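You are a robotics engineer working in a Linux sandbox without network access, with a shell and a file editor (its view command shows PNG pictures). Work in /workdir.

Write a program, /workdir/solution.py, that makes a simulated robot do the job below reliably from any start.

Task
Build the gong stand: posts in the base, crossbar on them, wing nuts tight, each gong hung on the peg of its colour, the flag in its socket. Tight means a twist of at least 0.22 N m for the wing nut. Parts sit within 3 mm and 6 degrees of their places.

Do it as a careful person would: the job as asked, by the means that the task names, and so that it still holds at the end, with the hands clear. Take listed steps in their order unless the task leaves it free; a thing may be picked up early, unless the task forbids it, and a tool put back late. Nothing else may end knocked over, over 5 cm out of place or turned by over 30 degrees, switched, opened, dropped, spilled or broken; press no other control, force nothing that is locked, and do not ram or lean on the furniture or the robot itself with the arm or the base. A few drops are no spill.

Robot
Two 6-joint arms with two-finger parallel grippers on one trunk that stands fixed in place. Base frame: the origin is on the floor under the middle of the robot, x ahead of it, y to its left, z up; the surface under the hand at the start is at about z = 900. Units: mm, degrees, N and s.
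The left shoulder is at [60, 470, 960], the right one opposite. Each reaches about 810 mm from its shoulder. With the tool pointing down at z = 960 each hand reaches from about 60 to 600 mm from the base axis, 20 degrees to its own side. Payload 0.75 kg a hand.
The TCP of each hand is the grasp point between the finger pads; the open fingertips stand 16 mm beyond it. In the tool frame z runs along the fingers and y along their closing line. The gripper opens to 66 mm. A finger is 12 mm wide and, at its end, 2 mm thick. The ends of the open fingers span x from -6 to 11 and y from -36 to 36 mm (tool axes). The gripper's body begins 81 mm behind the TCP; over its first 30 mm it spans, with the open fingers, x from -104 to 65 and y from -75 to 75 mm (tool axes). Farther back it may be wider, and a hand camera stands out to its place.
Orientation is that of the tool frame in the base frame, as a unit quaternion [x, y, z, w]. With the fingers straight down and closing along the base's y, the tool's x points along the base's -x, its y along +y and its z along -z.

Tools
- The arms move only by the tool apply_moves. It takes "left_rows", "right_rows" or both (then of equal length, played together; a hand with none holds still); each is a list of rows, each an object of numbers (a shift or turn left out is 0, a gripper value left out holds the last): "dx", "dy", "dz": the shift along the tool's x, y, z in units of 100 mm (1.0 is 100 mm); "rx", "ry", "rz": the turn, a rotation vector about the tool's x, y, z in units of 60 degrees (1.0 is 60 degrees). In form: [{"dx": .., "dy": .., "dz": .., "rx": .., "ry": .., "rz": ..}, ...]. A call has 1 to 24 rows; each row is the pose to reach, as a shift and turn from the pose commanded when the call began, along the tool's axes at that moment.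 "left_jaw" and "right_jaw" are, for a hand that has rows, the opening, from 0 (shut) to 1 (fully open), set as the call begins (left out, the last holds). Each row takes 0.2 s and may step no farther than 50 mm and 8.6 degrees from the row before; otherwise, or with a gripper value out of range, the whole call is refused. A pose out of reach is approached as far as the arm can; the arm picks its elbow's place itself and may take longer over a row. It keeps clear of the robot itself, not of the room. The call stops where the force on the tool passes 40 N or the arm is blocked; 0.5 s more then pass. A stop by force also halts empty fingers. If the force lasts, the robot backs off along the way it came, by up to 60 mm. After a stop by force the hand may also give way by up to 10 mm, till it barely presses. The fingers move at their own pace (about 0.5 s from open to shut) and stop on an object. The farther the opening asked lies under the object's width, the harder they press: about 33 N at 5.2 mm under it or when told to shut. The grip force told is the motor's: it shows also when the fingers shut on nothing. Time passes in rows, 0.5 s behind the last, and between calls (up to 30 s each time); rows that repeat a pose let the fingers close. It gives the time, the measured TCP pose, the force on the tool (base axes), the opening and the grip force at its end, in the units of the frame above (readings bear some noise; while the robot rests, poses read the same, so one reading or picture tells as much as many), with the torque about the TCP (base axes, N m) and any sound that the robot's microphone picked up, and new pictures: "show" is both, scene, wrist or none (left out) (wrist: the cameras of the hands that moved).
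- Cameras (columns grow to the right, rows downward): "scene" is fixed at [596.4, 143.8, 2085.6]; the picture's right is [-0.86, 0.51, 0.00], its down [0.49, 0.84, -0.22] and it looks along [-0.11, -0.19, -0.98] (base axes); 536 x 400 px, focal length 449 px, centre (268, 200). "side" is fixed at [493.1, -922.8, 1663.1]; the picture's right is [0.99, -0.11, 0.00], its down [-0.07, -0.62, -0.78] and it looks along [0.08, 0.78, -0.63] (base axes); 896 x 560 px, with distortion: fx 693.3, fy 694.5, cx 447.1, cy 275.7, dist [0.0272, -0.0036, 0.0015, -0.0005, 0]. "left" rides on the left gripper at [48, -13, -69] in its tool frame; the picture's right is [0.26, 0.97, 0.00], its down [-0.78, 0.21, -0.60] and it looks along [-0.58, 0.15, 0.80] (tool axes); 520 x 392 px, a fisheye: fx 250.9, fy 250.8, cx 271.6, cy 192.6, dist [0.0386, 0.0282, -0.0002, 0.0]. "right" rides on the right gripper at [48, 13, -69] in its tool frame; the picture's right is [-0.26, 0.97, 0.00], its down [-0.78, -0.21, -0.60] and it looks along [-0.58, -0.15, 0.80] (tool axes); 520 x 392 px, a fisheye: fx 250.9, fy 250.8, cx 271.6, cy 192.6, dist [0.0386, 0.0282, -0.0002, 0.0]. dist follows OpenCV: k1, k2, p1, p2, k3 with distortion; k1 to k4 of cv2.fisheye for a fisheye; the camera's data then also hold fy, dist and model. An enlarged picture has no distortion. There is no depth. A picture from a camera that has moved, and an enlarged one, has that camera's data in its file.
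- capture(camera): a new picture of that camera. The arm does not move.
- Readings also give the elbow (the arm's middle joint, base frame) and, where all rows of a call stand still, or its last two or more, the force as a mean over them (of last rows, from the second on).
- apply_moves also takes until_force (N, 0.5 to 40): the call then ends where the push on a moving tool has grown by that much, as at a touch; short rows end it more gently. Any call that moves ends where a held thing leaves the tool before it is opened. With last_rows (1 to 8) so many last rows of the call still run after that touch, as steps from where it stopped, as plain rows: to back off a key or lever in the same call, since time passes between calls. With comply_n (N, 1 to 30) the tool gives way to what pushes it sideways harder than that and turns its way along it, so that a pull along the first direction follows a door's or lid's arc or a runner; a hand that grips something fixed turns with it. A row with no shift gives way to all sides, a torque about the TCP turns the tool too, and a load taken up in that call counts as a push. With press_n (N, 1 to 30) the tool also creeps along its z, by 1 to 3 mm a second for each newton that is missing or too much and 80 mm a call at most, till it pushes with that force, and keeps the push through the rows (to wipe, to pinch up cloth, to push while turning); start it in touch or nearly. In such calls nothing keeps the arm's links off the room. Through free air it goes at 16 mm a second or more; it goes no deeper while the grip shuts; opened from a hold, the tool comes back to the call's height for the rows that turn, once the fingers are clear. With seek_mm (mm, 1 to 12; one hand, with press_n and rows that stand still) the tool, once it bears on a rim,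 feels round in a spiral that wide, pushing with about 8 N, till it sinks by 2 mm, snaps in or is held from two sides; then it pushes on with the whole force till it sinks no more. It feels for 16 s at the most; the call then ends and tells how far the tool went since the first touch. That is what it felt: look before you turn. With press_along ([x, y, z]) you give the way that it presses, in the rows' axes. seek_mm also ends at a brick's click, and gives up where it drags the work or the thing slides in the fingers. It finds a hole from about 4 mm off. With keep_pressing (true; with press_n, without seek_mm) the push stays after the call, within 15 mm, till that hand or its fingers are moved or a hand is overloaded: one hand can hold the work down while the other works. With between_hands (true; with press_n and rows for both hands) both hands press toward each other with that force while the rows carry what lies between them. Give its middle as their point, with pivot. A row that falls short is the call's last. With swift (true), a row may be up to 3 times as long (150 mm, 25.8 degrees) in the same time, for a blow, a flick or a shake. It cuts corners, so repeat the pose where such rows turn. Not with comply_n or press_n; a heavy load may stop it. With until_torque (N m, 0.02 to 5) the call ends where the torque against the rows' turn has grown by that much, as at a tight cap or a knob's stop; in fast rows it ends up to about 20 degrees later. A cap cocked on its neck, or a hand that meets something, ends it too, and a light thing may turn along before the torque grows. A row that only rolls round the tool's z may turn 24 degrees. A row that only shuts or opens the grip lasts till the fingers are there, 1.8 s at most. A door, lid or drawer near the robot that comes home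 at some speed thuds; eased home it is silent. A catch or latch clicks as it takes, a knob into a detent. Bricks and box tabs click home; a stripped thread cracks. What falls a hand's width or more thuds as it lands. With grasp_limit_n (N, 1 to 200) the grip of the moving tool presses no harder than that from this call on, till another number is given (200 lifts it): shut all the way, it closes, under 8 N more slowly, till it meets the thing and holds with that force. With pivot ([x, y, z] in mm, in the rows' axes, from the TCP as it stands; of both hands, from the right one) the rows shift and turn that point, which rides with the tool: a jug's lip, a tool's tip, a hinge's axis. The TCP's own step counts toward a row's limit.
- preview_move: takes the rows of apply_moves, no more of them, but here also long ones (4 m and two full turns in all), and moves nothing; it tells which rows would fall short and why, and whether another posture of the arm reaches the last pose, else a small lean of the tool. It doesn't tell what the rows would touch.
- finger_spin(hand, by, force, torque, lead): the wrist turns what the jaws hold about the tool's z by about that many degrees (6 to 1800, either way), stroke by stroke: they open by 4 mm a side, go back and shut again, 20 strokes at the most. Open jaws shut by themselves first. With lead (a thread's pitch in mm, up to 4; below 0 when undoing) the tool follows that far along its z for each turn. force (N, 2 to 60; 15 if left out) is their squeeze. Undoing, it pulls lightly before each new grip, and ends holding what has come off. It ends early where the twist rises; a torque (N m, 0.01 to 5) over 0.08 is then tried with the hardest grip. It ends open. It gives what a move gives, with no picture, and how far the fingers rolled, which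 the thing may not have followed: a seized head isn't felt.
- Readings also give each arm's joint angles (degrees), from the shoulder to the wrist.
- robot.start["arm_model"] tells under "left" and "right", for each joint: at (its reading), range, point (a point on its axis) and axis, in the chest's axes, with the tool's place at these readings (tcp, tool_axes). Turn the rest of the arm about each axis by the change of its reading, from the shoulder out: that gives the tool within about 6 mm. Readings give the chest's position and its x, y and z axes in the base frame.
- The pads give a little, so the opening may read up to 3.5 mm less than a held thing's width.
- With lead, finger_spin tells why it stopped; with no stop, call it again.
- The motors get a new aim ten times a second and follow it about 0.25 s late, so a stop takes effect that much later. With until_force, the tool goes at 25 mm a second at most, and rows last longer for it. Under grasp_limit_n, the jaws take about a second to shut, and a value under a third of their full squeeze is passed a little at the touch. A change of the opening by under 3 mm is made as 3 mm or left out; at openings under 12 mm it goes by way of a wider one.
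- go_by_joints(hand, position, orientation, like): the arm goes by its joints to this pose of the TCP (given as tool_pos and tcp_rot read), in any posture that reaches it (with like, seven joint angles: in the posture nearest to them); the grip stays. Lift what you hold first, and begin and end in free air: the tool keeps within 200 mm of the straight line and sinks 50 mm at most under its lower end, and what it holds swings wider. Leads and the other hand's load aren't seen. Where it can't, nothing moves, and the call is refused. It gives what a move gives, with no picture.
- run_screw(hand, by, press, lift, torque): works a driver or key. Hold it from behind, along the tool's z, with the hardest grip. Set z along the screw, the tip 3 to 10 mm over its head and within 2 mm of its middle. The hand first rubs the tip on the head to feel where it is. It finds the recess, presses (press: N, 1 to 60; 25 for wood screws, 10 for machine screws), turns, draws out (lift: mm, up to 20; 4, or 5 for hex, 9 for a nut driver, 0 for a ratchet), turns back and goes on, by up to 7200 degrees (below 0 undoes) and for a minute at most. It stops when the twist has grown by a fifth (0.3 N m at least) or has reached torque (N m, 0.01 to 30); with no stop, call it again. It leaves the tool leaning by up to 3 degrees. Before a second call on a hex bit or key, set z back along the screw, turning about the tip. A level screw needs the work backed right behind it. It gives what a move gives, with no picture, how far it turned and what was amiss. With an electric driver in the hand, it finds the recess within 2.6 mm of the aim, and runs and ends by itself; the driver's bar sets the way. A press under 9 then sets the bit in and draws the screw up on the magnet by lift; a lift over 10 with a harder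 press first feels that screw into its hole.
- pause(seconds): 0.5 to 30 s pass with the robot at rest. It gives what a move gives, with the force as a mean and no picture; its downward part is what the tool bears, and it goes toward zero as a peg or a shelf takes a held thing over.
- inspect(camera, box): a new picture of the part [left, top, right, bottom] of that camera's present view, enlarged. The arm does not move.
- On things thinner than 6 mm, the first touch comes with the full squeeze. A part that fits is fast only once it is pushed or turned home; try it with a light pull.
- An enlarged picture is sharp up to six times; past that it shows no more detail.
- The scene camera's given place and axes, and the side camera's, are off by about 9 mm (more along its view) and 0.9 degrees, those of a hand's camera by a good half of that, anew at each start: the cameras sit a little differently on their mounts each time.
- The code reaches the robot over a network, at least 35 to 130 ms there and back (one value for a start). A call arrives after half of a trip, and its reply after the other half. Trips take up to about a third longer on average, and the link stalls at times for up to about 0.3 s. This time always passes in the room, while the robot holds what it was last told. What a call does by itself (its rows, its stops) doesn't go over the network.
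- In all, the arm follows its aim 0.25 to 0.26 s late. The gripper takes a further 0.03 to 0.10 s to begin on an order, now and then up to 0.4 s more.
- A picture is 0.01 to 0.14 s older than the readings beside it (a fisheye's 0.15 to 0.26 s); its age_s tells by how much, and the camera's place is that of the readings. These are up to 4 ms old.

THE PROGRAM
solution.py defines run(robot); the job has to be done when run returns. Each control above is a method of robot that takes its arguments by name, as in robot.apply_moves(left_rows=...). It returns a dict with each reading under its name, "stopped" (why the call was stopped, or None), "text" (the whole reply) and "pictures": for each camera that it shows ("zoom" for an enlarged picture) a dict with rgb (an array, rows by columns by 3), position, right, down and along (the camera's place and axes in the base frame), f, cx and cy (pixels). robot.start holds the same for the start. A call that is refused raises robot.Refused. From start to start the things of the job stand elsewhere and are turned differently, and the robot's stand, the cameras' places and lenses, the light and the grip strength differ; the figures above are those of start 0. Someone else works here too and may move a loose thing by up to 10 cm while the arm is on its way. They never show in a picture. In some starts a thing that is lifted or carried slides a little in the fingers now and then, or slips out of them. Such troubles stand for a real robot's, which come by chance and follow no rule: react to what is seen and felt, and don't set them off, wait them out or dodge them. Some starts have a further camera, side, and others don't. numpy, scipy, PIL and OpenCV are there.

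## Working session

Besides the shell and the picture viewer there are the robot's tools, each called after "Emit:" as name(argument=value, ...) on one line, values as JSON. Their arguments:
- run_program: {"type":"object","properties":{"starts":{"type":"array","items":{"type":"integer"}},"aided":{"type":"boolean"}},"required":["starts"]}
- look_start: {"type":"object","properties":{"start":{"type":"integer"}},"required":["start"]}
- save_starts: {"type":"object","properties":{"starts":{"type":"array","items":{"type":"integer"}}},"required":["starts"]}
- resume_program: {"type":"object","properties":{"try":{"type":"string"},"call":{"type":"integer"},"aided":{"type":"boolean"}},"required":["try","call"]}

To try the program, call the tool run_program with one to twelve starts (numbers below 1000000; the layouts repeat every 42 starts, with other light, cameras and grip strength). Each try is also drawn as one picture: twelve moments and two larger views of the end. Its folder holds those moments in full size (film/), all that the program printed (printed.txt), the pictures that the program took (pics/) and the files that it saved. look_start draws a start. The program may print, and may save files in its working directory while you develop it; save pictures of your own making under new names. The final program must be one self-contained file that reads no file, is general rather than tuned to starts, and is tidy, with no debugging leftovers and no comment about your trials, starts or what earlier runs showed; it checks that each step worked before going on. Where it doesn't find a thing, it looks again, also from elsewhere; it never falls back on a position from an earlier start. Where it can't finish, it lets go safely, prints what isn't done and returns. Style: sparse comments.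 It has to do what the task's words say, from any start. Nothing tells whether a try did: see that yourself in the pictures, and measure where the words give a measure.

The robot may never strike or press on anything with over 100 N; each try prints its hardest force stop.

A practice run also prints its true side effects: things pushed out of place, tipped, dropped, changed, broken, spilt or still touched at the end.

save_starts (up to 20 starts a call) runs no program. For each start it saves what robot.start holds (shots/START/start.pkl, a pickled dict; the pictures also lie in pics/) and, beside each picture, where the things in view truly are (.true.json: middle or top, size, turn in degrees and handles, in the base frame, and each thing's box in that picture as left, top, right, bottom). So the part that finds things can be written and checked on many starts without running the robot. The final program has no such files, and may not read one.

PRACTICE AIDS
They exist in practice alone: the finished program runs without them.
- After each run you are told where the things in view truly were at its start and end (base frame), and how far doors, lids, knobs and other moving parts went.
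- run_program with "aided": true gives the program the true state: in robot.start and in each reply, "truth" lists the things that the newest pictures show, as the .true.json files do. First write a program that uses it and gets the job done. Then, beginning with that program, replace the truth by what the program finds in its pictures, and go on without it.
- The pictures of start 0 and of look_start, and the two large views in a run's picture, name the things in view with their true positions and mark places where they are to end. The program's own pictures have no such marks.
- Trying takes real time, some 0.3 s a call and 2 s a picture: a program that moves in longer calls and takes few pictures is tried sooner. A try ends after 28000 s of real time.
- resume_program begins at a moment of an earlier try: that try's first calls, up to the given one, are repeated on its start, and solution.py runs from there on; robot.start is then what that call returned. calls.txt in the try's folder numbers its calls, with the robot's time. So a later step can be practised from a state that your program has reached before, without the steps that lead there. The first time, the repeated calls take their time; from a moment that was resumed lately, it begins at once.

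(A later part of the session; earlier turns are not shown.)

```bash
cd /workdir/src; cat s57_hunt.py s60_handle.py
```

```text
# ---------------------------------------------------------------- finding a thing that has fallen any way up

SIGHTS = unit(RNG.normal(size=(400, 3)))


@functools.lru_cache(None)
def outlines(kind, count=48):
    """For each line of sight, evenly spread edge samples (point from the centre, tangent) and the outline's length."""
    samples, lengths = [], []
    for way in SIGHTS:
        eye = kind.centre + 300 * way
        rows = kind.shape.seen_from(eye)
        rows = rows[~kind.shape.hides(eye, rows[:, :3])]
        run = np.cumsum(rows[:, 6] * np.linalg.norm(np.cross(rows[:, 3:6], way), axis=1))
        samples.append(rows[np.searchsorted(run, (np.arange(count) + .5) / count * run[-1]), :6] - np.r_[kind.centre, 0 * Z])
        lengths.append(run[-1])
    return np.array(samples), np.array(lengths)


class Clue:
    """The edges in a picture that may be those of a kind of thing near a spot."""

    RANGE = 26

    def __init__(self, view, kind, spot, screens):
        self.whole, self.kind, self.spot, self.screens = view.part(spot, kind.size / 2 + 40), kind, spot, screens
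        self.view = view = copy.copy(self.whole.shrunk(max(round(view.scale(spot)), 1)))
        view.maps, eye = {}, view.T[:3, 3]
        known = np.zeros((view.height, view.width), np.uint8)
        known[tuple(Outline(view, screens, [], spot).uv.round().astype(int).T[::-1])] = 1
        weight = (.3 + .7 * cv2.dilate(tinted(view.image, kind.tint), disc(5))) * (1 - .6 * cv2.dilate(known, disc(5)))
        view.maps[0] = (view.edge_maps(0) * weight).astype(np.uint8)
        near = eye + view.rays() * (norm(spot - eye) - 30)
        self.hidden = np.any([shape.hides(at(inv(T), eye), at(inv(T), near.reshape(-1, 3)))
                              for shape, T in screens], 0).reshape(known.shape)

    def scores(self, turned, slack):
        """How well the thing's edges match for each turn of it and each shift in the picture."""
        view, (samples, lengths), pad = self.view, outlines(self.kind), 2 * self.RANGE + 1
        evidence = np.where(self.hidden, 0, view.edge_maps(slack)[16:].astype(np.int16) - 80)
        evidence = np.pad(evidence, ((0, 0), (pad, pad), (pad, pad)))
        windows = np.lib.stride_tricks.sliding_window_view(evidence, (pad, pad), (1, 2))[..., ::2, ::2]
        k = ((view.T[:3, 3] - self.spot) @ turned @ SIGHTS.T).argmax(1)
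        points, tangents = (samples[k, :, part] @ turned.swapaxes(1, 2) for part in (slice(3), slice(3, 6)))
        uv = view.pixels(self.spot + points)
        run = view.pixels(self.spot + points + tangents) - uv
        way = np.round(np.arctan2(run[..., 0], -run[..., 1]) * 8 / np.pi).astype(int) % 8
        u, v = np.clip(uv.round().astype(int) + self.RANGE + 1, 0, np.subtract(windows.shape[2:0:-1], 1)).T
        return sum(windows[row] for row in zip(way.T, v, u)) * np.sqrt(lengths[k], dtype=np.float32)[:, None, None]

    def cells(self, shifts):
        moved = (self.view.pixels(self.spot + shifts) - self.view.pixels(self.spot) + self.RANGE) / 2
        return tuple(np.clip(moved.round().astype(int), 0, self.RANGE).T[::-1])


def likely_poses(clues):
    """Poses, out of all ways up, in which a thing's edges match in all the pictures at once."""
    kind, spot = clues[0].kind, clues[0].spot
    shifts = box_points(*2 * [np.arange(-24, 25, 2)], np.arange(-14, 21, 2))
    resting = [R @ T[:3, :3] for T in kind.rests for R in turns(2, np.arange(0, 360, 4))]
    turned = np.r_[resting, Rotation.from_quat(RNG.normal(size=(7000, 4))).as_matrix()]
    for slack, kept in ((3, 40), (2, 8)):
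        scores = [clue.scores(turned, slack) for clue in clues]
        order = np.argsort(-sum(s.max((1, 2)) for s in scores))[:400]
        total = sum(s[order][(slice(None), *clue.cells(shifts))] for s, clue in zip(scores, clues))
        best = []
        for i in np.argsort(-total.max(1)):
            W = pose(spot + shifts[total[i].argmax()], turned[order[i]]) @ pose(-kind.centre)
            body = at(W, kind.points[::5])
            if len(best) < kept and all(kind.apart(body, V) > 3 for V in best):
                best.append(W)
        jitter = Rotation.from_rotvec(RNG.normal(size=(len(best), 50, 3)).reshape(-1, 3) * 7 / kind.size).as_matrix()
        turned = jitter @ np.repeat(np.array(best)[:, :3, :3], 50, 0)
    return best


def agreement(clues, W):
    """Fits a pose to each picture in turn; gives how well it then matches them all, and the pose."""
    kind, info, fits = clues[0].kind, np.diag(np.repeat((2.5, 6), 3) ** -2), []
    for clue in 2 * clues:
        pivot = at(W, kind.centre)
        fit = Fit(clue.whole, [(kind.shape, W)], np.linalg.inv(info) + np.eye(6), pivot, clue.screens)
        rows = fit.measurement(clue.whole)[0]
        W, info = twist(fit.d, pivot) @ W, info + rows.T @ rows
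        fits.append(fit)
    support, sought = np.sum([(f.support, f.support / max(f.quality, .01)) for f in fits[len(clues):]], 0)
    return support / (sought + 15), W


def best_pose(clues, table):
    found = [agreement(clues, W) for W in likely_poses(clues)]
    return max(((quality + min(at(W, clues[0].kind.points)[:, 2].min() - table + 3, 0) / 30, W) for quality, W in found), key=COST)
# ---------------------------------------------------------------- looking, picking and passing

Hold = collections.namedtuple("Hold", "cost arm grip q W play", defaults=(PLAY,))


def joint_cost(a, b):
    return np.abs(a - b) @ (1, 1, 1, .5, .5, .3) / 100


def park(arm):
    q = np.array([25.0 * arm.side, -14, 96, 0, 95, 0])
    if np.abs(arm.q - q).max() > 4:
        arm.travel(q)


def go(arm, q):
    """Travels there; the other arm makes room if it has to."""
    other = arm.world.other(arm)
    if not other.held and arm.gaps(q, other.boxes(), arm.width, arm.load())[0] < 14:
        park(other)
    try:
        arm.travel(q)
    except NoWay:
        if other.held:
            raise
        park(other)
        arm.travel(q)


def vantage(arm, points, distances, cost_of, keep_off=(), count=4000):
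    """A posture from which the arm's camera sees the points; cost_of rates ways from them to the camera and joints."""
    world, point = arm.world, points.mean(0)
    ways = unit(RNG.normal(size=(count, 3)) + unit(arm.stand[:3, 3] + 400 * Z - point))
    sight = unit(np.array([-.2, .06 * arm.side, 1]) + RNG.normal(size=(count, 3)) * .08)
    spin = RNG.normal(size=(count, 3))
    bases = [np.stack([z, unit(np.cross(z, y)), unit(np.cross(z, np.cross(z, y)))], -1)
             for z, y in ((-ways, spin), (sight, Y))]
    W = np.tile(np.eye(4), (count, 1, 1))
    W[:, :3, :3] = bases[0] @ bases[1].swapaxes(1, 2)
    eyes = point + ways * RNG.uniform(*distances, (count, 1))
    W[:, :3, 3] = eyes - W[:, :3, :3] @ arm.camera.T[:3, 3]
    both, margin = arm.solve(W)
    k, branch = np.nonzero((margin > 3) & (W[:, 0, 3, None] > 190))
    q = both[k, branch]
    cost = cost_of(ways[k], q) + joint_cost(q, arm.q)
    boxes, screens = world.boxes(arm) + list(keep_off), world.screens(arm.name)
    screens = [(shape, T) for shape, T in screens if norm(T[:3, 3] - arm.W[:3, 3]) > 40]
    order = np.argsort(cost)[:300]
    best, least = None, np.inf
    for i in order[arm.gaps(q[order], boxes, arm.width, arm.load()) > 14][:25]:
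        hidden = np.any([shape.hides(at(inv(T), eyes[k[i]]), at(inv(T), points), -1) for shape, T in screens], 0)
        if cost[i] + 10 * hidden.mean() < least:
            best, least = q[i], cost[i] + 10 * hidden.mean()
    if best is None:
        raise NoWay("no place for the %s camera" % arm.name)
    return best


def calibrate(arm, marks):
    """Learns how the camera sits and how the joints' zeros are off; tells whether the pictures then agree."""
    world, shots = arm.world, []
    still = world.base, world.bar, world.gong_holder, world.post_holder
    for mark in marks:
        def cost_of(ways, q):
            fresh = [np.linalg.norm((q - seen) * (1, 1, 1, 1, 1, .4), axis=1) for seen, _, _ in shots]
            return 30 * np.maximum(.6 - ways[:, 2], 0) - np.min(fresh + [np.full(len(q), 100)], 0) / 20

        go(arm, vantage(arm, mark[None], (200, 300) if shots else (260, 340), cost_of))
        view = world.picture(arm.name)
        shots.append((arm.q, arm.reply, view))
        world.observe(view, arm.name, *still, slack=(3, 1), least=.37)
        for thing in still:
            world.observe(view, arm.name, thing, least=.55)
    # Only the fingers stay dark through all the pictures.
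    fingers, brightest = copy.copy(view), np.max([view.image for _, _, view in shots], 0)
    fingers.maps, fingers.image = {}, np.maximum(brightest, .5 * np.median(brightest))
    fingers.rgb = fingers.image.astype(np.uint8)
    if not world.observe(fingers, arm.name, arm.tool, slack=(3, .1), least=.7):
        return False
    agreeing = 0
    for _, reply, view in shots:
        arm.take_readings(reply)
        verdicts = [world.observe(view, arm.name, thing, least=.55) for thing in still]
        agreeing += verdicts.count(True) >= max(1, verdicts.count(False))
        view.maps.clear()
    return agreeing >= len(shots) - 1


def reaches(arm, tools, way, back=40):
    """The arm's joints at tool poses, backed off from them and moved along the way; and how awkward that is."""
    moved = tools.copy()
    moved[..., :3, 3] += way
    both, margin = arm.solve(np.stack([tools, backed(tools, back), moved], -3))
    margin, both = np.minimum(margin.min(-2), 40 - np.ptp(both, axis=-3).max(-1)), both.swapaxes(-2, -3)
    cost = 12 / (1 + np.abs(margin) / 4) + joint_cost(both[..., 0, :], arm.q) / 2
    return both, np.where(margin > 0, cost, np.inf)


def holds(arm, poses, way, grips, boxes, play, suits=lambda W: 0):
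    """The grips with which an arm can have a thing at one of the poses, move it along the way, and come or go empty."""
    if not grips:
        return []
    tools = np.array(poses) @ np.array([grip.T for grip in grips])[:, None]
    both, costs = reaches(arm, tools, way)
    both = both.reshape(len(grips), -1, 3, 6)
    blind = 8 * np.maximum(-tools[..., :3, 0] @ unit(way), 0)
    costs = (costs + (blind + [suits(W) for W in poses])[..., None]).reshape(len(grips), -1)
    widths, found = np.array([grip.width for grip in grips]), {}
    for rank, choice in enumerate(costs.argsort(1).T[:16]):
        wanted = np.isfinite(costs[np.arange(len(grips)), choice]) & [rank < 3 or k not in found for k in range(len(grips))]
        for width in set(widths[wanted]):
            i = np.flatnonzero(wanted & (widths == width))
            gap = np.full(len(i), np.inf)
            for mix, room in (((1, 0, 0), play), ((.7, .3, 0), play), ((0, 1, 0), play), ((0, 0, 1), 0)):
                free = gap > .5
                gap[free] = np.minimum(gap[free], arm.gaps(mix @ both[i[free], choice[i[free]]], boxes, width + room))
            for k, g in zip(i[gap > .5], gap[gap > .5]):
                hold = Hold(costs[k, choice[k]] + 14 / (1 + g) + grips[k].cost, arm, grips[k], both[k, choice[k], 0],
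                            poses[choice[k] // 2], play)
                found[k] = min(hold, found.get(k, hold), key=COST)
    return sorted(found.values(), key=COST)


def can_share(kind, a, b):
    """Whether two hands can hold a thing at once, the second coming in and the first going off."""
    if a.T[:3, 2] @ b.T[:3, 2] > .3:
        return False
    return (hand_cloud(round(b.width + PLAY)).gaps([backed(b.T, d) for d in (0, 20, 45)],
                                                   placed_boxes(hand_boxes(a.width), a.T)).min() > 1.5
            and hand_cloud(round(a.width + PLAY)).gaps([backed(a.T, d) for d in (0, 20, 45)],
                                                       placed_boxes(hand_boxes(b.width), b.T)).min() > 1.5)


def meeting(thing, giver, given, taker, taken, boxes, count=600):
    """Joints of both arms for passing a thing low over the bench, or None."""
    world = giver.world
    across = unit(given.T[:3, 2] - taken.T[:3, 2])
    R = (Rotation.from_rotvec(RNG.normal(size=(count, 3)) * .45).as_matrix() @ frame(-giver.side * Y, X)
         @ turns(2, RNG.uniform(0, 360, count)) @ frame(across, RNG.normal(size=3)).T)
    spot = world.base.centre + RNG.uniform((-170, -130, 60), (10, 130, 290), (count, 3))
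    W = np.tile(np.eye(4), (count, 1, 1))
    W[:, :3, :3], W[:, :3, 3] = R, spot - R @ thing.kind.centre
    cost, joints = (spot[:, 2] - world.table) / 60 + np.maximum(80 - world.inland(spot), 0) / 15, []
    for arm, grip in ((giver, given), (taker, taken)):
        both, costs = reaches(arm, W @ grip.T, 5 * Z, 60)
        cost = cost + costs.min(1)
        joints.append(both[np.arange(count), costs.argmin(1)])
    for order in np.array_split(np.argsort(cost)[:np.isfinite(cost).sum()], 6):
        order = order[thing.kind.cloud.gaps(W[order], boxes) > 14]
        for arm, grip, q in ((giver, given, joints[0]), (taker, taken, joints[1])):
            for k in (0, 1):
                order = order[arm.gaps(q[order, k], boxes, grip.width + PLAY) > 12]
        if len(order):
            return joints[0][order[0], 0], joints[1][order[0], 0]
    return None


def free_spots(world, thing, boxes, count=2500):
    """Poses in which a thing could lie on the bench, and how cramped it is there."""
    spots = RNG.uniform((230, -330, world.table + 2), (world.base.centre[0] + 60, 330, world.table + 2), (count, 3))
    poses = np.tile(np.eye(4), (count, 1, 1))
    poses[:, :3, :3], poses[:, :3, 3] = turns(2, RNG.uniform(0, 360, count)), spots
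    poses = poses @ thing.kind.rests[0]
    room = np.min([box_distance(at(inv(T), spots), half) for T, half in boxes[1:]] + [world.inland(spots) - 15], 0)
    good = np.flatnonzero(room > 12)
    good = good[thing.kind.cloud.gaps(poses[good], boxes[1:]) > 8]
    return poses[good], np.maximum(60 - room[good], 0) / 3


def relay(world, thing, starts, ends, boxes):
    """A first hold, and one to lay the thing down so that it can be taken up in a grip that ends the job."""
    poses, cramped = free_spots(world, thing, boxes)
    groups, total = [], cramped
    for group in (starts, ends):
        group = [h for h in group if len(poses) and
                 hand_cloud(round(h.grip.width + PLAY)).gaps(poses[0] @ h.grip.T, boxes[:1])[0] > 2][:24]
        if not group:
            return None
        total = total + np.min([h.cost + reaches(h.arm, poses @ h.grip.T, 30 * Z)[1].min(1) for h in group], 0)
        groups.append(group)
    options = []
    for k in np.argsort(total)[:min(40, np.isfinite(total).sum())]:
        downs, ups = ([(h.cost + there.cost, h, there) for arm in world.arms for there in
                       holds(arm, [poses[k]], 30 * Z, [h.grip for h in group if h.arm is arm], boxes, PLAY)
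                       for h in group if h.arm is arm and h.grip is there.grip] for group in groups)
        options += [(cost + min(map(COST, ups)) + cramped[k], a, b) for cost, a, b in downs if ups]
        if len(options) > 8:
            break
    return min(options, key=COST)[1:] if options else None


def plan(world, thing, goals, way, lift, suits, play):
    """The hold of a thing where it is now, and the next: at a goal, in the other hand or on a free spot."""
    boxes, kind = world.fixed_boxes([thing]), thing.kind
    holder = next((arm for arm in world.arms if arm.held is thing), None)
    if holder:
        starts = [Hold(0.0, holder, Grip(inv(thing.W) @ holder.W, holder.grip.width), holder.q, thing.W)]
    else:
        starts = sorted((h for arm in world.arms for h in holds(arm, [thing.W], lift, kind.grips, boxes, play)), key=COST)
    ends = sorted((h for arm in world.arms for h in
                   holds(arm, goals, way, kind.grips + [h.grip for h in starts if arm is holder], boxes, 6, suits)), key=COST)
    chains = [(a.cost + b.cost - a.grip.cost, a, b) for a in starts for b in ends if a.arm is b.arm and a.grip is b.grip]
    passable = kind.size > 50
    chains += [(a.cost + b.cost + 25, a, b) for a in starts for b in ends
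               if passable and a.arm is not b.arm and a.grip.T[:3, 2] @ b.grip.T[:3, 2] < .3]
    for _, a, b in sorted(chains, key=COST)[:1500]:
        if a.arm is b.arm or can_share(kind, a.grip, b.grip) and meeting(thing, a.arm, a.grip, b.arm, b.grip, boxes):
            return a, b
    for a, b in sorted(itertools.product(starts[:8], ends[:8]), key=lambda pair: pair[0].cost + pair[1].cost):
        helper = world.other(a.arm)
        for grip in kind.grips if a.arm is b.arm and passable else ():
            if (grip.cost < 10 and can_share(kind, a.grip, grip) and can_share(kind, grip, b.grip)
                    and meeting(thing, a.arm, a.grip, helper, grip, boxes)
                    and meeting(thing, helper, grip, b.arm, b.grip, boxes)):
                return a, Hold(0.0, helper, grip, None, None)
    return relay(world, thing, starts, ends, boxes)


def close_on(arm, thing, grip):
    """Comes the last way in, shuts the fingers and checks that the thing is between them."""
    world = arm.world
    arm.line(backed(thing.W @ grip.T, 22))
    arm.settle(backed(thing.W @ grip.T, 22), 1.5)
    if world.look(arm.name, [thing])[0] is False:
        arm.line(backed(arm.W, 30))
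        raise Lost(thing)
    W = thing.W @ grip.T
    arm.line(W, 6)
    arm.settle(W, .9, tries=4)
    if grip.skims and hand_cloud(round(arm.width)).gaps(W, world.fixed_boxes([thing]))[0] < 2.5:
        arm.line(shifted(W, -1.5 * Z), touching=True)
    opening = arm.width
    arm.set_jaw(0)
    if not -grip.yields < arm.width - grip.width < 2.5:
        arm.set_jaw(opening)
        arm.line(backed(arm.W, 40))
        raise Lost(thing)
    arm.grip = grip._replace(width=arm.width)


def reach_for(hold, thing):
    arm, grip = hold.arm, hold.grip
    arm.set_jaw(grip.width + hold.play)
    go(arm, arm.nearest(backed(thing.W @ grip.T, 40), hold.q))
    if not any(arm.world.look(arm.name, [thing], slacks=[(2, 3)])):
        raise Lost(thing)
    close_on(arm, thing, grip)


def take_over(arm, thing):
    """From now on the thing rides in this hand, centred between its pads."""
    pinch = arm.W @ pose((4.5, 0, 10))
    thing.attach(arm.tool)
    thing.loosen((.4, 1, .4, 2, 1.5, 2), pinch)
    rest = arm.W @ inv(arm.grip.T)
    arm.world.beliefs.tell(Marker(thing, inv(rest) @ pinch), arm.tool, pinch, (9, .3, 9, 2.5, 30, 2.5))
    arm.held, thing.mounted = thing, False


def pick(hold, thing, lift):
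    arm, support = hold.arm, thing.parent
    reach_for(hold, thing)
    take_over(arm, thing)
    arm.line(shifted(arm.W, lift), 6, touching=True)
    if support:
        support.loosen((1, 1, 0, 0, 0, .7))
    check_held(arm)


def check_held(arm):
    """Measures anew how the thing sits in the fingers, as it may have slid."""
    world, thing = arm.world, arm.held
    for slide in (1.5, 4, 8):
        thing.loosen(slide * np.array([1, .05, 1, .3, 2, .3]), arm.W @ pose((4.5, 0, 10)))
        if world.look(arm.name, [thing], slacks=[(1, 1)])[0] is not False:
            return
    if not world.look("scene", [thing])[0]:
        raise Slipped(arm)


def let_go(arm, clear=45):
    thing, arm.held = arm.held, None
    if thing.parent is arm.tool:
        thing.attach(None)
    arm.set_jaw(arm.width + 10)
    with contextlib.suppress(NoWay):
        arm.line(backed(arm.W, clear))


def put_down(hold):
    arm = hold.arm
    thing, world = arm.held, arm.world
    go(arm, arm.nearest(shifted(hold.W, 30 * Z) @ inv(thing.W) @ arm.W, hold.q))
    check_held(arm)
    W = hold.W @ inv(thing.W) @ arm.W
    arm.line(W, 6)
    arm.settle(W, 1.2, tries=3)
    let_go(arm)
    thing.loosen((2, 2, 2, 4, 4, 4), pose(thing.centre))
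    world.lay(thing)
    if not world.look(arm.name, [thing])[0]:
        raise Lost(thing)


def pass_to(taker, grip, thing):
    world = taker.world
    giver = world.other(taker)
    given = giver.grip._replace(T=inv(thing.W) @ giver.W)
    joints = meeting(thing, giver, given, taker, grip, world.fixed_boxes(), 3000)
    if not joints:
        raise Trouble("no room to pass the %s" % thing.name)
    if taker.gaps(taker.q, giver.boxes(joints[0]), taker.width)[0] < 14:
        park(taker)
    go(giver, joints[0])
    check_held(giver)
    taker.set_jaw(grip.width + PLAY)
    taker.travel(taker.nearest(backed(thing.W @ grip.T, 60), joints[1]))
    world.look(taker.name, [thing], slacks=[(2, 2), (4, 4)])
    try:
        close_on(taker, thing, grip)
    except Lost:
        raise Trouble("the %s hand missed the %s" % (taker.name, thing.name))
    take_over(taker, thing)
    let_go(giver, 55)
    check_held(taker)


def pushes(world, thing, boxes):
    """Shifts along the bench that are free for a thing, and how cramped it would lie after them."""
    shifts = np.array([length * rot(Z, a) @ X for a in range(0, 360, 15) for length in (30, 50, 75)])
    sweep = np.array([[shifted(thing.W, share * shift + 2 * Z) for share in (.25, .5, .75, 1)] for shift in shifts])
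    need = min(thing.kind.cloud.gaps(shifted(thing.W, 2 * Z), boxes)[0] - .7, 1)
    ends = thing.centre + shifts
    free = (thing.kind.cloud.gaps(sweep, boxes).reshape(-1, 4).min(1) > need) & (
        world.inland(ends) > min(world.inland(thing.centre) + 5, 25))
    room = np.min([box_distance(at(inv(T), ends + 50 * Z), half) for T, half in boxes] + [np.full(len(ends), 80)], 0)
    cost = (np.maximum(60 - world.inland(ends), 0) - room) / 3 - thing.kind.cloud.gaps(sweep[:, -1], boxes)
    return shifts[free], cost[free]


def rake(world, thing, count=20000):
    """Draws a thing that no grip reaches into the open: the fingertips push it from behind, or bear on it if flat."""
    boxes, points = world.fixed_boxes([thing]), at(thing.W, thing.kind.points)
    shifts, cramped = pushes(world, thing, boxes[1:])
    floor, height, options = points[:, 2].min(), np.ptp(points[:, 2]), []
    for arm, width, on_top in itertools.product(world.arms, (0, 14), {False, height < 12}) if len(shifts) else ():
        k = RNG.integers(len(shifts), size=count)
        ahead, W = unit(shifts[k]), np.tile(np.eye(4), (count, 1, 1))
        lean, towards, roll = RNG.uniform((0, 0, 0), (55, 360, 360), (count, 3)).T
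        W[:, :3, :3] = turns(2, towards) @ turns(1, 180 - lean) @ turns(2, roll)
        tips = box_points((-.3, 9.4), (-width / 2 - 2.6, width / 2 + 2.6), [16]) @ W[:, :3, :3].swapaxes(1, 2)
        lowest = tips[np.arange(count), tips[..., 2].argmin(1)]
        if on_top:
            face = points[points[:, 2] > floor + height / 2]
            W[:, :3, 3] = .7 * face[RNG.integers(len(face), size=count)] + .3 * face.mean(0) - lowest + Z
        else:
            W[:, :3, 3] = thing.centre - ahead * RNG.uniform(6, thing.kind.size / 2 + 10, (count, 1)) - tips.mean(1)
            W[:, 2, 3] = floor + np.clip(height / 3 - 1, .3, 4) - lowest[:, 2]
        cost = cramped[k] + 6 * on_top + lean / 10 + np.ptp(tips[..., 2], axis=1) + 5 * (not width)
        cost += 6 * np.abs((W[:, :3, 1] * ahead).sum(1))
        both, costs = reaches(arm, W, shifts[k])
        cost, q = cost + costs.min(1), both[np.arange(count), costs.argmin(1)]
        for order in np.array_split(np.argsort(cost)[:np.isfinite(cost).sum()], 12):
            if not on_top:
                gap = hand_cloud(width).gaps(W[order], thing.boxes)
                order = order[(gap > 2) & (gap < 7)]
                order = order[arm.gaps(q[order, 1], thing.boxes, width) > 2]
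            for mix in ((1, 0, 0), (0, 0, 1), (.5, 0, .5), (0, 1, 0)):
                order = order[arm.gaps(mix @ q[order], boxes, width) > .5]
            if len(order):
                i = order[0]
                options.append((cost[i], arm, width, q[i, 0], inv(thing.W) @ W[i], shifts[k[i]], on_top))
                break
    if not options:
        raise Trouble("no hand gets at the %s" % thing.name)
    _, arm, width, q, T, shift, on_top = min(options, key=COST)
    arm.set_jaw(width)
    go(arm, arm.nearest(backed(thing.W @ T, 40), q))
    arm.line(backed(thing.W @ T, 22))
    world.look(arm.name, [thing])
    W = thing.W @ T
    arm.line(W, 6)
    arm.settle(W, .9, tries=4)
    W = shifted(W, -Z * (5 if on_top else 1.5 * (height < 8)))
    arm.line(W, touching=True)
    arm.line(shifted(W, shift), 6, W, touching=True)
    thing.put(shifted(thing.W, shift), 6 * [5])
    arm.line(backed(shifted(arm.W, 4 * Z - 4 * unit(shift)), 30), touching=True)
    raise Lost(thing)


def bring(world, thing, goals, way, lift, suits=lambda W: 0):
    """Gets a thing into a hand that can put it at one of the goals; returns that hold."""
    for _ in range(7):
        holds_ = plan(world, thing, goals, way, lift, suits, PLAY) or plan(world, thing, goals, way, lift, suits, PLAY / 2)
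        if not holds_:
            if thing.parent is None:
                rake(world, thing)
            break
        now, then = holds_
        if now.arm.held is not thing:
            pick(now, thing, lift)
        elif then.arm is not now.arm:
            pass_to(then.arm, then.grip, thing)
        elif any(then.W is goal for goal in goals):
            return then
        else:
            put_down(then)
    raise Trouble("the %s can't be brought to its place" % thing.name)
```

```bash
cd /workdir/src; cat s70_join.py s75_nuts.py
```

```text
# ---------------------------------------------------------------- putting a held thing into its seat

def headroom(thing):
    return 15 + thing.kind.size / 15


class Seat:
    """The place of a held thing. It goes in against the way out, and at the entry each tip meets its target's rim."""

    def __init__(self, hold, goal, out, entry, tips, parent, sinks=0.0, within=4.0):
        self.arm, self.thing, self.world = hold.arm, hold.arm.held, hold.arm.world
        self.goal, self.way, self.entry = goal, goal()[:3, :3].T @ out, entry
        self.targets, self.tips = list(tips), np.array(list(tips.values()), float)
        self.eyes, self.posture, self.tried = [], hold.q, []
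        self.thing.place = Place(parent, inv(parent.W) @ shifted(goal(), -sinks * Z), self.tips, within)

    @property
    def out(self):
        return self.goal()[:3, :3] @ self.way

    @property
    def mouths(self):
        return at(self.goal(), self.tips) + self.entry * self.out

    def tool(self, height, aside=0.0):
        return shifted(self.goal(), height * self.out + aside) @ inv(self.thing.W) @ self.arm.W

    def misses(self):
        return at(self.thing.W, self.tips) - at(self.goal(), self.tips)

    def height(self):
        return (self.misses() @ self.out).max()

    def doubts(self):
        return [self.world.beliefs.doubt(self.thing, target, mouth, self.out)
                for target, mouth in zip(self.targets, self.mouths)]

    def watch(self):
        """Brings the other hand's camera to a side from which it adds the most."""
        arm, helper = self.arm, self.world.other(self.arm)
        mouth = min(self.mouths, key=lambda p: norm(p - helper.stand[:3, 3]))
        blind = max(self.doubts(), key=COST)[1] if self.tried else unit(arm.camera.W[:3, 3] - mouth)
        later = [self.tool(self.entry), self.tool(0), backed(self.tool(0), 50)]
        keep_off = [b for W in later for b in arm.boxes(arm.nearest(W, arm.q), arm.width + PLAY)]
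        keep_off += placed_boxes(self.thing.kind.boxes, self.goal())

        def cost_of(ways, _):
            stale = sum(np.maximum(ways @ way - .9, 0) for way in self.tried)
            return 8 * (ways @ blind) ** 2 + 12 * (ways @ self.out - .3) ** 2 + 40 * stale

        self.eyes = [arm.name] + ["scene"] * (len(self.tips) > 1)
        try:
            go(helper, vantage(helper, mouth + box_points(*3 * [(-12, 0, 12)]), (150, 340), cost_of, keep_off))
            self.eyes.append(helper.name)
            self.tried.append(unit(helper.camera.W[:3, 3] - mouth))
        except NoWay:
            park(helper)
            self.eyes = [arm.name, "scene"]

    def look(self, size=24):
        world = self.world
        for target, mouth, tip in zip(self.targets, self.mouths, self.tips):
            points = np.r_[mouth + box_points(*3 * [(-size, size)]), [at(self.thing.W, tip)]]
            things = [world.bar] * (world.bar.mounted and target in world.posts) + [target, self.thing]
            seen = [world.look(eye, things, points, 3)[-2:] for eye in self.eyes]
            for thing, verdicts in zip((target, self.thing), zip(*seen)):
                if False in verdicts and True not in verdicts and not world.sight(thing, self.eyes):
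                    raise Slipped(self.arm) if thing is self.arm.held else Lost(thing)

    def hover(self, height, within=.5, aside=0.0):
        low = self.entry + 2 - (self.misses() @ self.out).min()
        if height > self.entry and low > 4:
            self.arm.line(shifted(self.arm.W, (low + 2) * self.out), 6, touching=True)
        W = self.tool(height, aside)
        self.arm.line(W, 8)
        self.arm.settle(W, within, at(inv(self.arm.W) @ self.thing.W, self.tips.mean(0)), self.out)

    def feel_round(self, height, radius):
        side = frame(self.out, (1, 1, 1))[:, 0]
        ring = [self.tool(height, radius * rot(self.out, a) @ side) for a in range(0, 361, 45)]
        self.arm.play(self.arm.path_through(ring + 2 * [self.tool(height)]), touching=True)

    def touched(self):
        self.world.jostle()
        self.thing.loosen((.3, .05, .3, .5, 1, .5), self.arm.W @ pose((4.5, 0, 10)))
        self.look()

    def enter(self, depth=9):
        """Lines up at the rim by sight and goes in; where it bears on the rim, it feels round."""
        arm = self.arm
        go(arm, arm.nearest(self.tool(self.entry + headroom(self.thing)), self.posture))
        check_held(arm)
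        self.watch()
        self.look()
        self.hover(self.entry + 6, 1.5)
        self.look()
        for attempt in range(6):
            if attempt == 3 or attempt < 2 and max(self.doubts(), key=COST)[0] > 1.1:
                self.hover(self.entry + 6, 1.5)
                self.watch()
                self.look()
            self.hover(self.entry + 2.5)
            arm.line(self.tool(self.entry - depth), 5, touching=True)
            if attempt:
                self.feel_round(self.entry - depth, 1 + attempt * .7)
            self.touched()
            if self.height() < self.entry - 3.5:
                return
        self.hover(self.entry + headroom(self.thing), 3)
        raise Trouble("the %s doesn't go in" % self.thing.name)

    def push_home(self):
        for attempt in range(3):
            for height in (0, -3, -7, -12):
                if self.height() > .6 or not height:
                    self.arm.line(self.tool(height), 6, touching=True)
            if attempt:
                self.feel_round(-8, 2 * attempt)
            self.touched()
            if self.height() < 2:
                self.arm.line(self.tool(self.height()), touching=True)
                return
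        self.arm.line(self.tool(self.entry + 15), 6, touching=True)
        raise Trouble("the %s sticks" % self.thing.name)

    def probe(self):
        """Makes sure by feel that the seat bears the thing."""
        self.arm.line(self.tool(-7), 5, touching=True)
        if self.height() < -3.5:
            self.arm.line(self.tool(self.entry + 20), 6, touching=True)
            self.world.base.loosen((5, 5, 0, 0, 0, 1))
            self.arm.tool.loosen((3, 3, 3, .5, .5, .5))
            raise Lost(self.targets[0])
        self.arm.line(self.tool(self.height()), touching=True)

    def release(self, sigmas):
        """Lets go, and checks that the thing stays in its place."""
        thing = self.thing
        let_go(self.arm)
        thing.attach(thing.place.parent)
        self.world.jostle()
        thing.loosen(sigmas, thing.W @ pose(self.tips.mean(0)))
        self.look(45)
        thing.mounted = thing.in_place()
        if not thing.mounted:
            raise Trouble("the %s didn't stay in its place" % thing.name)


def fetch(world, thing, target, places, out, entry, tip=(0, 0, 0), suits=lambda W: 0, **how):
    """Takes a thing to one of its places on the target; gives the seat."""
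    goals = [target.W @ place for place in places]
    hold = bring(world, thing, goals, (entry + headroom(thing)) * out, 35 * (out if thing.parent is target else Z), suits)
    place = next(place for place, goal in zip(places, goals) if goal is hold.W)
    return Seat(hold, lambda: target.W @ place, out, entry, {target: tip}, target, **how)


def turned(point, step):
    return [pose(point, rot(Z, a)) for a in range(0, 360, step)]


def set_post(world, post, x):
    seat = fetch(world, post, world.base, turned((x, 0, 8), 90), Z, 26)
    seat.enter()
    seat.push_home()
    seat.release((.5, .5, 1, 1, 1, 1))


def lay_bar(world):
    def goal():
        a, b = (at(post.W, SHOULDER * Z) for post in world.posts)
        across = np.cross(Z, b - a)
        return pose((a + b) / 2, frame(np.cross(b - a, across), across))

    hold = bring(world, world.bar, [goal()], (26 + headroom(world.bar)) * Z, 30 * Z)
    seat = Seat(hold, goal, Z, 26, {post: (x, 0, 0) for post, x in zip(world.posts, (-SPAN, SPAN))}, world.base)
    seat.enter()
    seat.push_home()
    seat.release((.5, .5, 1, 1, 1, 1))


def start_nut(world, nut, post):
    seat = fetch(world, nut, post, turned(132 * Z, 15), Z, 6, sinks=3, within=5.5)
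    seat.enter(8)
    seat.probe()
    seat.release((.3, .3, 1, 1, 1, 3))


def hang_gong(world, colour):
    bar, gong, hole = world.bar, world.gongs[colour], GONG_WIDTH[colour] + 16
    seat = fetch(world, gong, bar, turned((world.pegs[colour], -25, 7 - hole), 180), -bar.W[:3, 1], 12, hole * Z, sinks=3.2)
    seat.enter(12)
    seat.hover(0, .7, -3.2 * Z)
    seat.release((.5, 1, .5, 3, 3, 5))


def set_flag(world):
    bar = world.bar
    seat = fetch(world, world.flag, bar, turned(14 * Z, 30), Z, 13.5,
                 suits=lambda W: 60 * (angle(W[:3, 0], bar.W[:3, 0]) > 10))
    seat.enter()
    seat.push_home()
    seat.release((.5, .5, 1, 2, 2, 3))
# ---------------------------------------------------------------- tightening the wing nuts

SEATED = SHOULDER + 14
FORK = 19
TIGHT = .38


def fork_pose(arm, centre, yaw, tilt):
    """The fingertips on both sides of a point, with the tool leaning toward the shoulder."""
    outward = unit((centre - arm.stand[:3, 3]) * (1, 1, 0))
    R = rot(np.cross(outward, Z), tilt) @ frame(-Z, rot(Z, yaw) @ X)
    return pose(centre - R @ (4, 0, 16), R)


def least_tilt(arm, centre):
    tilts = np.arange(0, 46, 3)
    poses = np.array([fork_pose(arm, centre, 0, tilt) @ pose((4, 0, 0)) for tilt in tilts])
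    spare = arm.chain.solve(inv(arm.foot.W) @ poses)[1]
    return float(np.interp(12, spare, tilts))


def draw_near(arm, post):
    """Slides one end of the stand toward the arm, till the hand can stand nearly upright over its nut."""
    world, base = arm.world, arm.world.base
    far = next(other for other in world.posts if other is not post).W[:3, 3]
    stud = at(post.W, (SEATED + 12) * Z)
    boxes = world.fixed_boxes([thing for thing in world.things if thing.rides_on(base)])[1:]
    need = min(base.kind.cloud.gaps(base.W, boxes)[0] - 1, 5)
    options = []
    for turn, slide in itertools.product(range(-20, 21, 2), range(-30, 31, 10)):
        d = np.r_[slide * base.W[:3, 0], 0, 0, turn]
        way = [twist(share * d, far) for share in np.linspace(.2, 1, 5)]
        cost = 10 * max(least_tilt(arm, at(way[-1], stud)) - 11, 0) + 2 * abs(turn) + abs(slide)
        if base.kind.cloud.gaps([move @ base.W for move in way], boxes).min() > need:
            options.append((cost, way))
    way = min(options, key=lambda option: option[0])[1]
    shift = at(way[-1], stud) - stud
    if norm(shift) < 8:
        return
    grips = [grip for grip in post.kind.grips if at(grip.T, (4.5, 0, 9))[2] < 70]
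    found = holds(arm, [post.W], shift, grips, world.fixed_boxes([post]), PLAY)
    if not found:
        raise Trouble("no grip to draw the stand near")
    reach_for(min(found, key=lambda h: h.cost + at(h.grip.T, (4.5, 0, 9))[2] / 3), post)
    start = arm.W
    arm.play(arm.path_through([between(start, way[-1] @ start, t) for t in eased(12)]), touching=True)
    arm.set_jaw(arm.width + PLAY)
    moved = untwist(arm.W @ inv(start), stud)
    base.T = twist(moved * (1, 1, 0, 0, 0, 1), stud) @ base.T
    base.loosen((3, 3, 0, 0, 0, 3), pose(stud))
    arm.line(backed(arm.W, 45))
    world.jostle()
    if not world.sight(base, ("scene", arm.name)):
        raise Lost(base)
    world.look("scene", [world.bar])
    world.look(arm.name, [base, post])


def turn_fork(arm, fork, span):
    """One stroke; gives how far it went, and whether it ended because the nut bears."""
    start, back = arm.W, 0.0
    for _ in range(8):
        path = arm.path_through([fork(a) for a in np.linspace(back, span, int((span - back) / 7) + 3)[1:]])
        stopped = arm.play(path, touching=True, until_torque=.15)
        back = (yaw_of(start[:3, 1]) - yaw_of(arm.W[:3, 1]) + 5) % 360 - 5 if stopped else span
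        if stopped:
            back += 4
            arm.line(fork(back), touching=True)
        if arm.wrench[5] > .14 or back > span - 5 or norm(arm.wrench[:3]) > 14:
            break
    return back, arm.wrench[5] > .14


def pull_tight(arm, centre):
    """Pinches the boss as well and turns on about the stud in small steps; gives the turn and the twist that it met."""
    start, turn = shifted(arm.W, -2 * Z), 0
    arm.line(start, touching=True)
    arm.set_jaw(0)
    while arm.wrench[5] < TIGHT and turn < 48 and arm.q[5] < arm.chain.high[5] - 7 and arm.width < FORK + 3:
        turn += 3
        arm.line(twist(np.r_[0, 0, 0, 0, 0, -turn], centre) @ start, touching=True)
    return turn, arm.wrench[5]


def tighten(world, nut, post):
    """Runs a nut down by its wings, the fingers standing beside its boss like a fork, till the twist is reached."""
    arm = min(world.arms, key=lambda arm: norm(post.centre - arm.stand[:3, 3]))
    for _ in range(2):
        if least_tilt(arm, at(post.W, (SEATED + 12) * Z)) > 14:
            draw_near(arm, post)

    def fork(back, up=0.0):
        centre = at(nut.W, 7 * Z) + up * Z
        return fork_pose(arm, centre, yaw - back, least_tilt(arm, centre + 5 * Z))

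    def first_posture(up):
        centre, wings = at(nut.W, 7 * Z) + up * Z, yaw_of(nut.W[:3, 0])
        options = [(q, a) for a in (wings + 80, wings + 260)
                   for q in arm.solve(fork_pose(arm, centre, a, least_tilt(arm, centre + 5 * Z)))[0]
                   if abs(q[3]) < 90 and q[5] > arm.chain.low[5] + 6]
        return min(options, key=lambda option: option[0][5])

    def see():
        near = at(nut.W, box_points((-25, 25), (-25, 25), (-40, 25)))
        if False in world.look(arm.name, [post, world.bar], near, 3):
            world.base.loosen((2, 2, 0, 0, 0, 3), nut.W)
            if not world.sight(world.base, ("scene",)):
                raise Lost(world.base)
            world.look(arm.name, [post, world.bar], near, 3)
        if not world.sight(nut, (arm.name,)):
            raise Lost(nut)

    arm.set_jaw(50)
    q, yaw = first_posture(35)
    go(arm, q)
    see()
    for _ in range(20):
        q, yaw = first_posture(6)
        arm.play(joint_path(arm.q, q, 4 + int(np.abs(q - arm.q).max() / 22)), swift=True)
        see()
        arm.line(fork(0))
        arm.settle(fork(0), 1.2, tries=4)
        arm.set_jaw(FORK)
        back, bears = turn_fork(arm, fork, arm.chain.high[5] - 12 - arm.q[5])
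        more, torque = pull_tight(arm, nut.W[:3, 3]) if bears else (0, 0)
        turn = max(back + more + (yaw_of(nut.W[:3, 0]) + 45 - yaw + 90) % 180 - 90, 0)
        arm.line(shifted(arm.W, 2 * Z), touching=True, jaw=42)
        nut.T = nut.T @ pose((0, 0, -turn / 360), rot(Z, -turn))
        nut.loosen((.3, .3, .2, .7, .7, 12))
        world.jostle()
        arm.line(fork(back + more - 10, 35 if torque > TIGHT else 6), jaw=50)
        if torque > TIGHT:
            see()
            if at(inv(world.bar.W), nut.W[:3, 3])[2] > SEATED - SHOULDER + 2.5:
                raise Trouble("a wing nut binds before it is down")
            world.tight.append(nut)
            return
    raise Trouble("a wing nut doesn't come tight")
```

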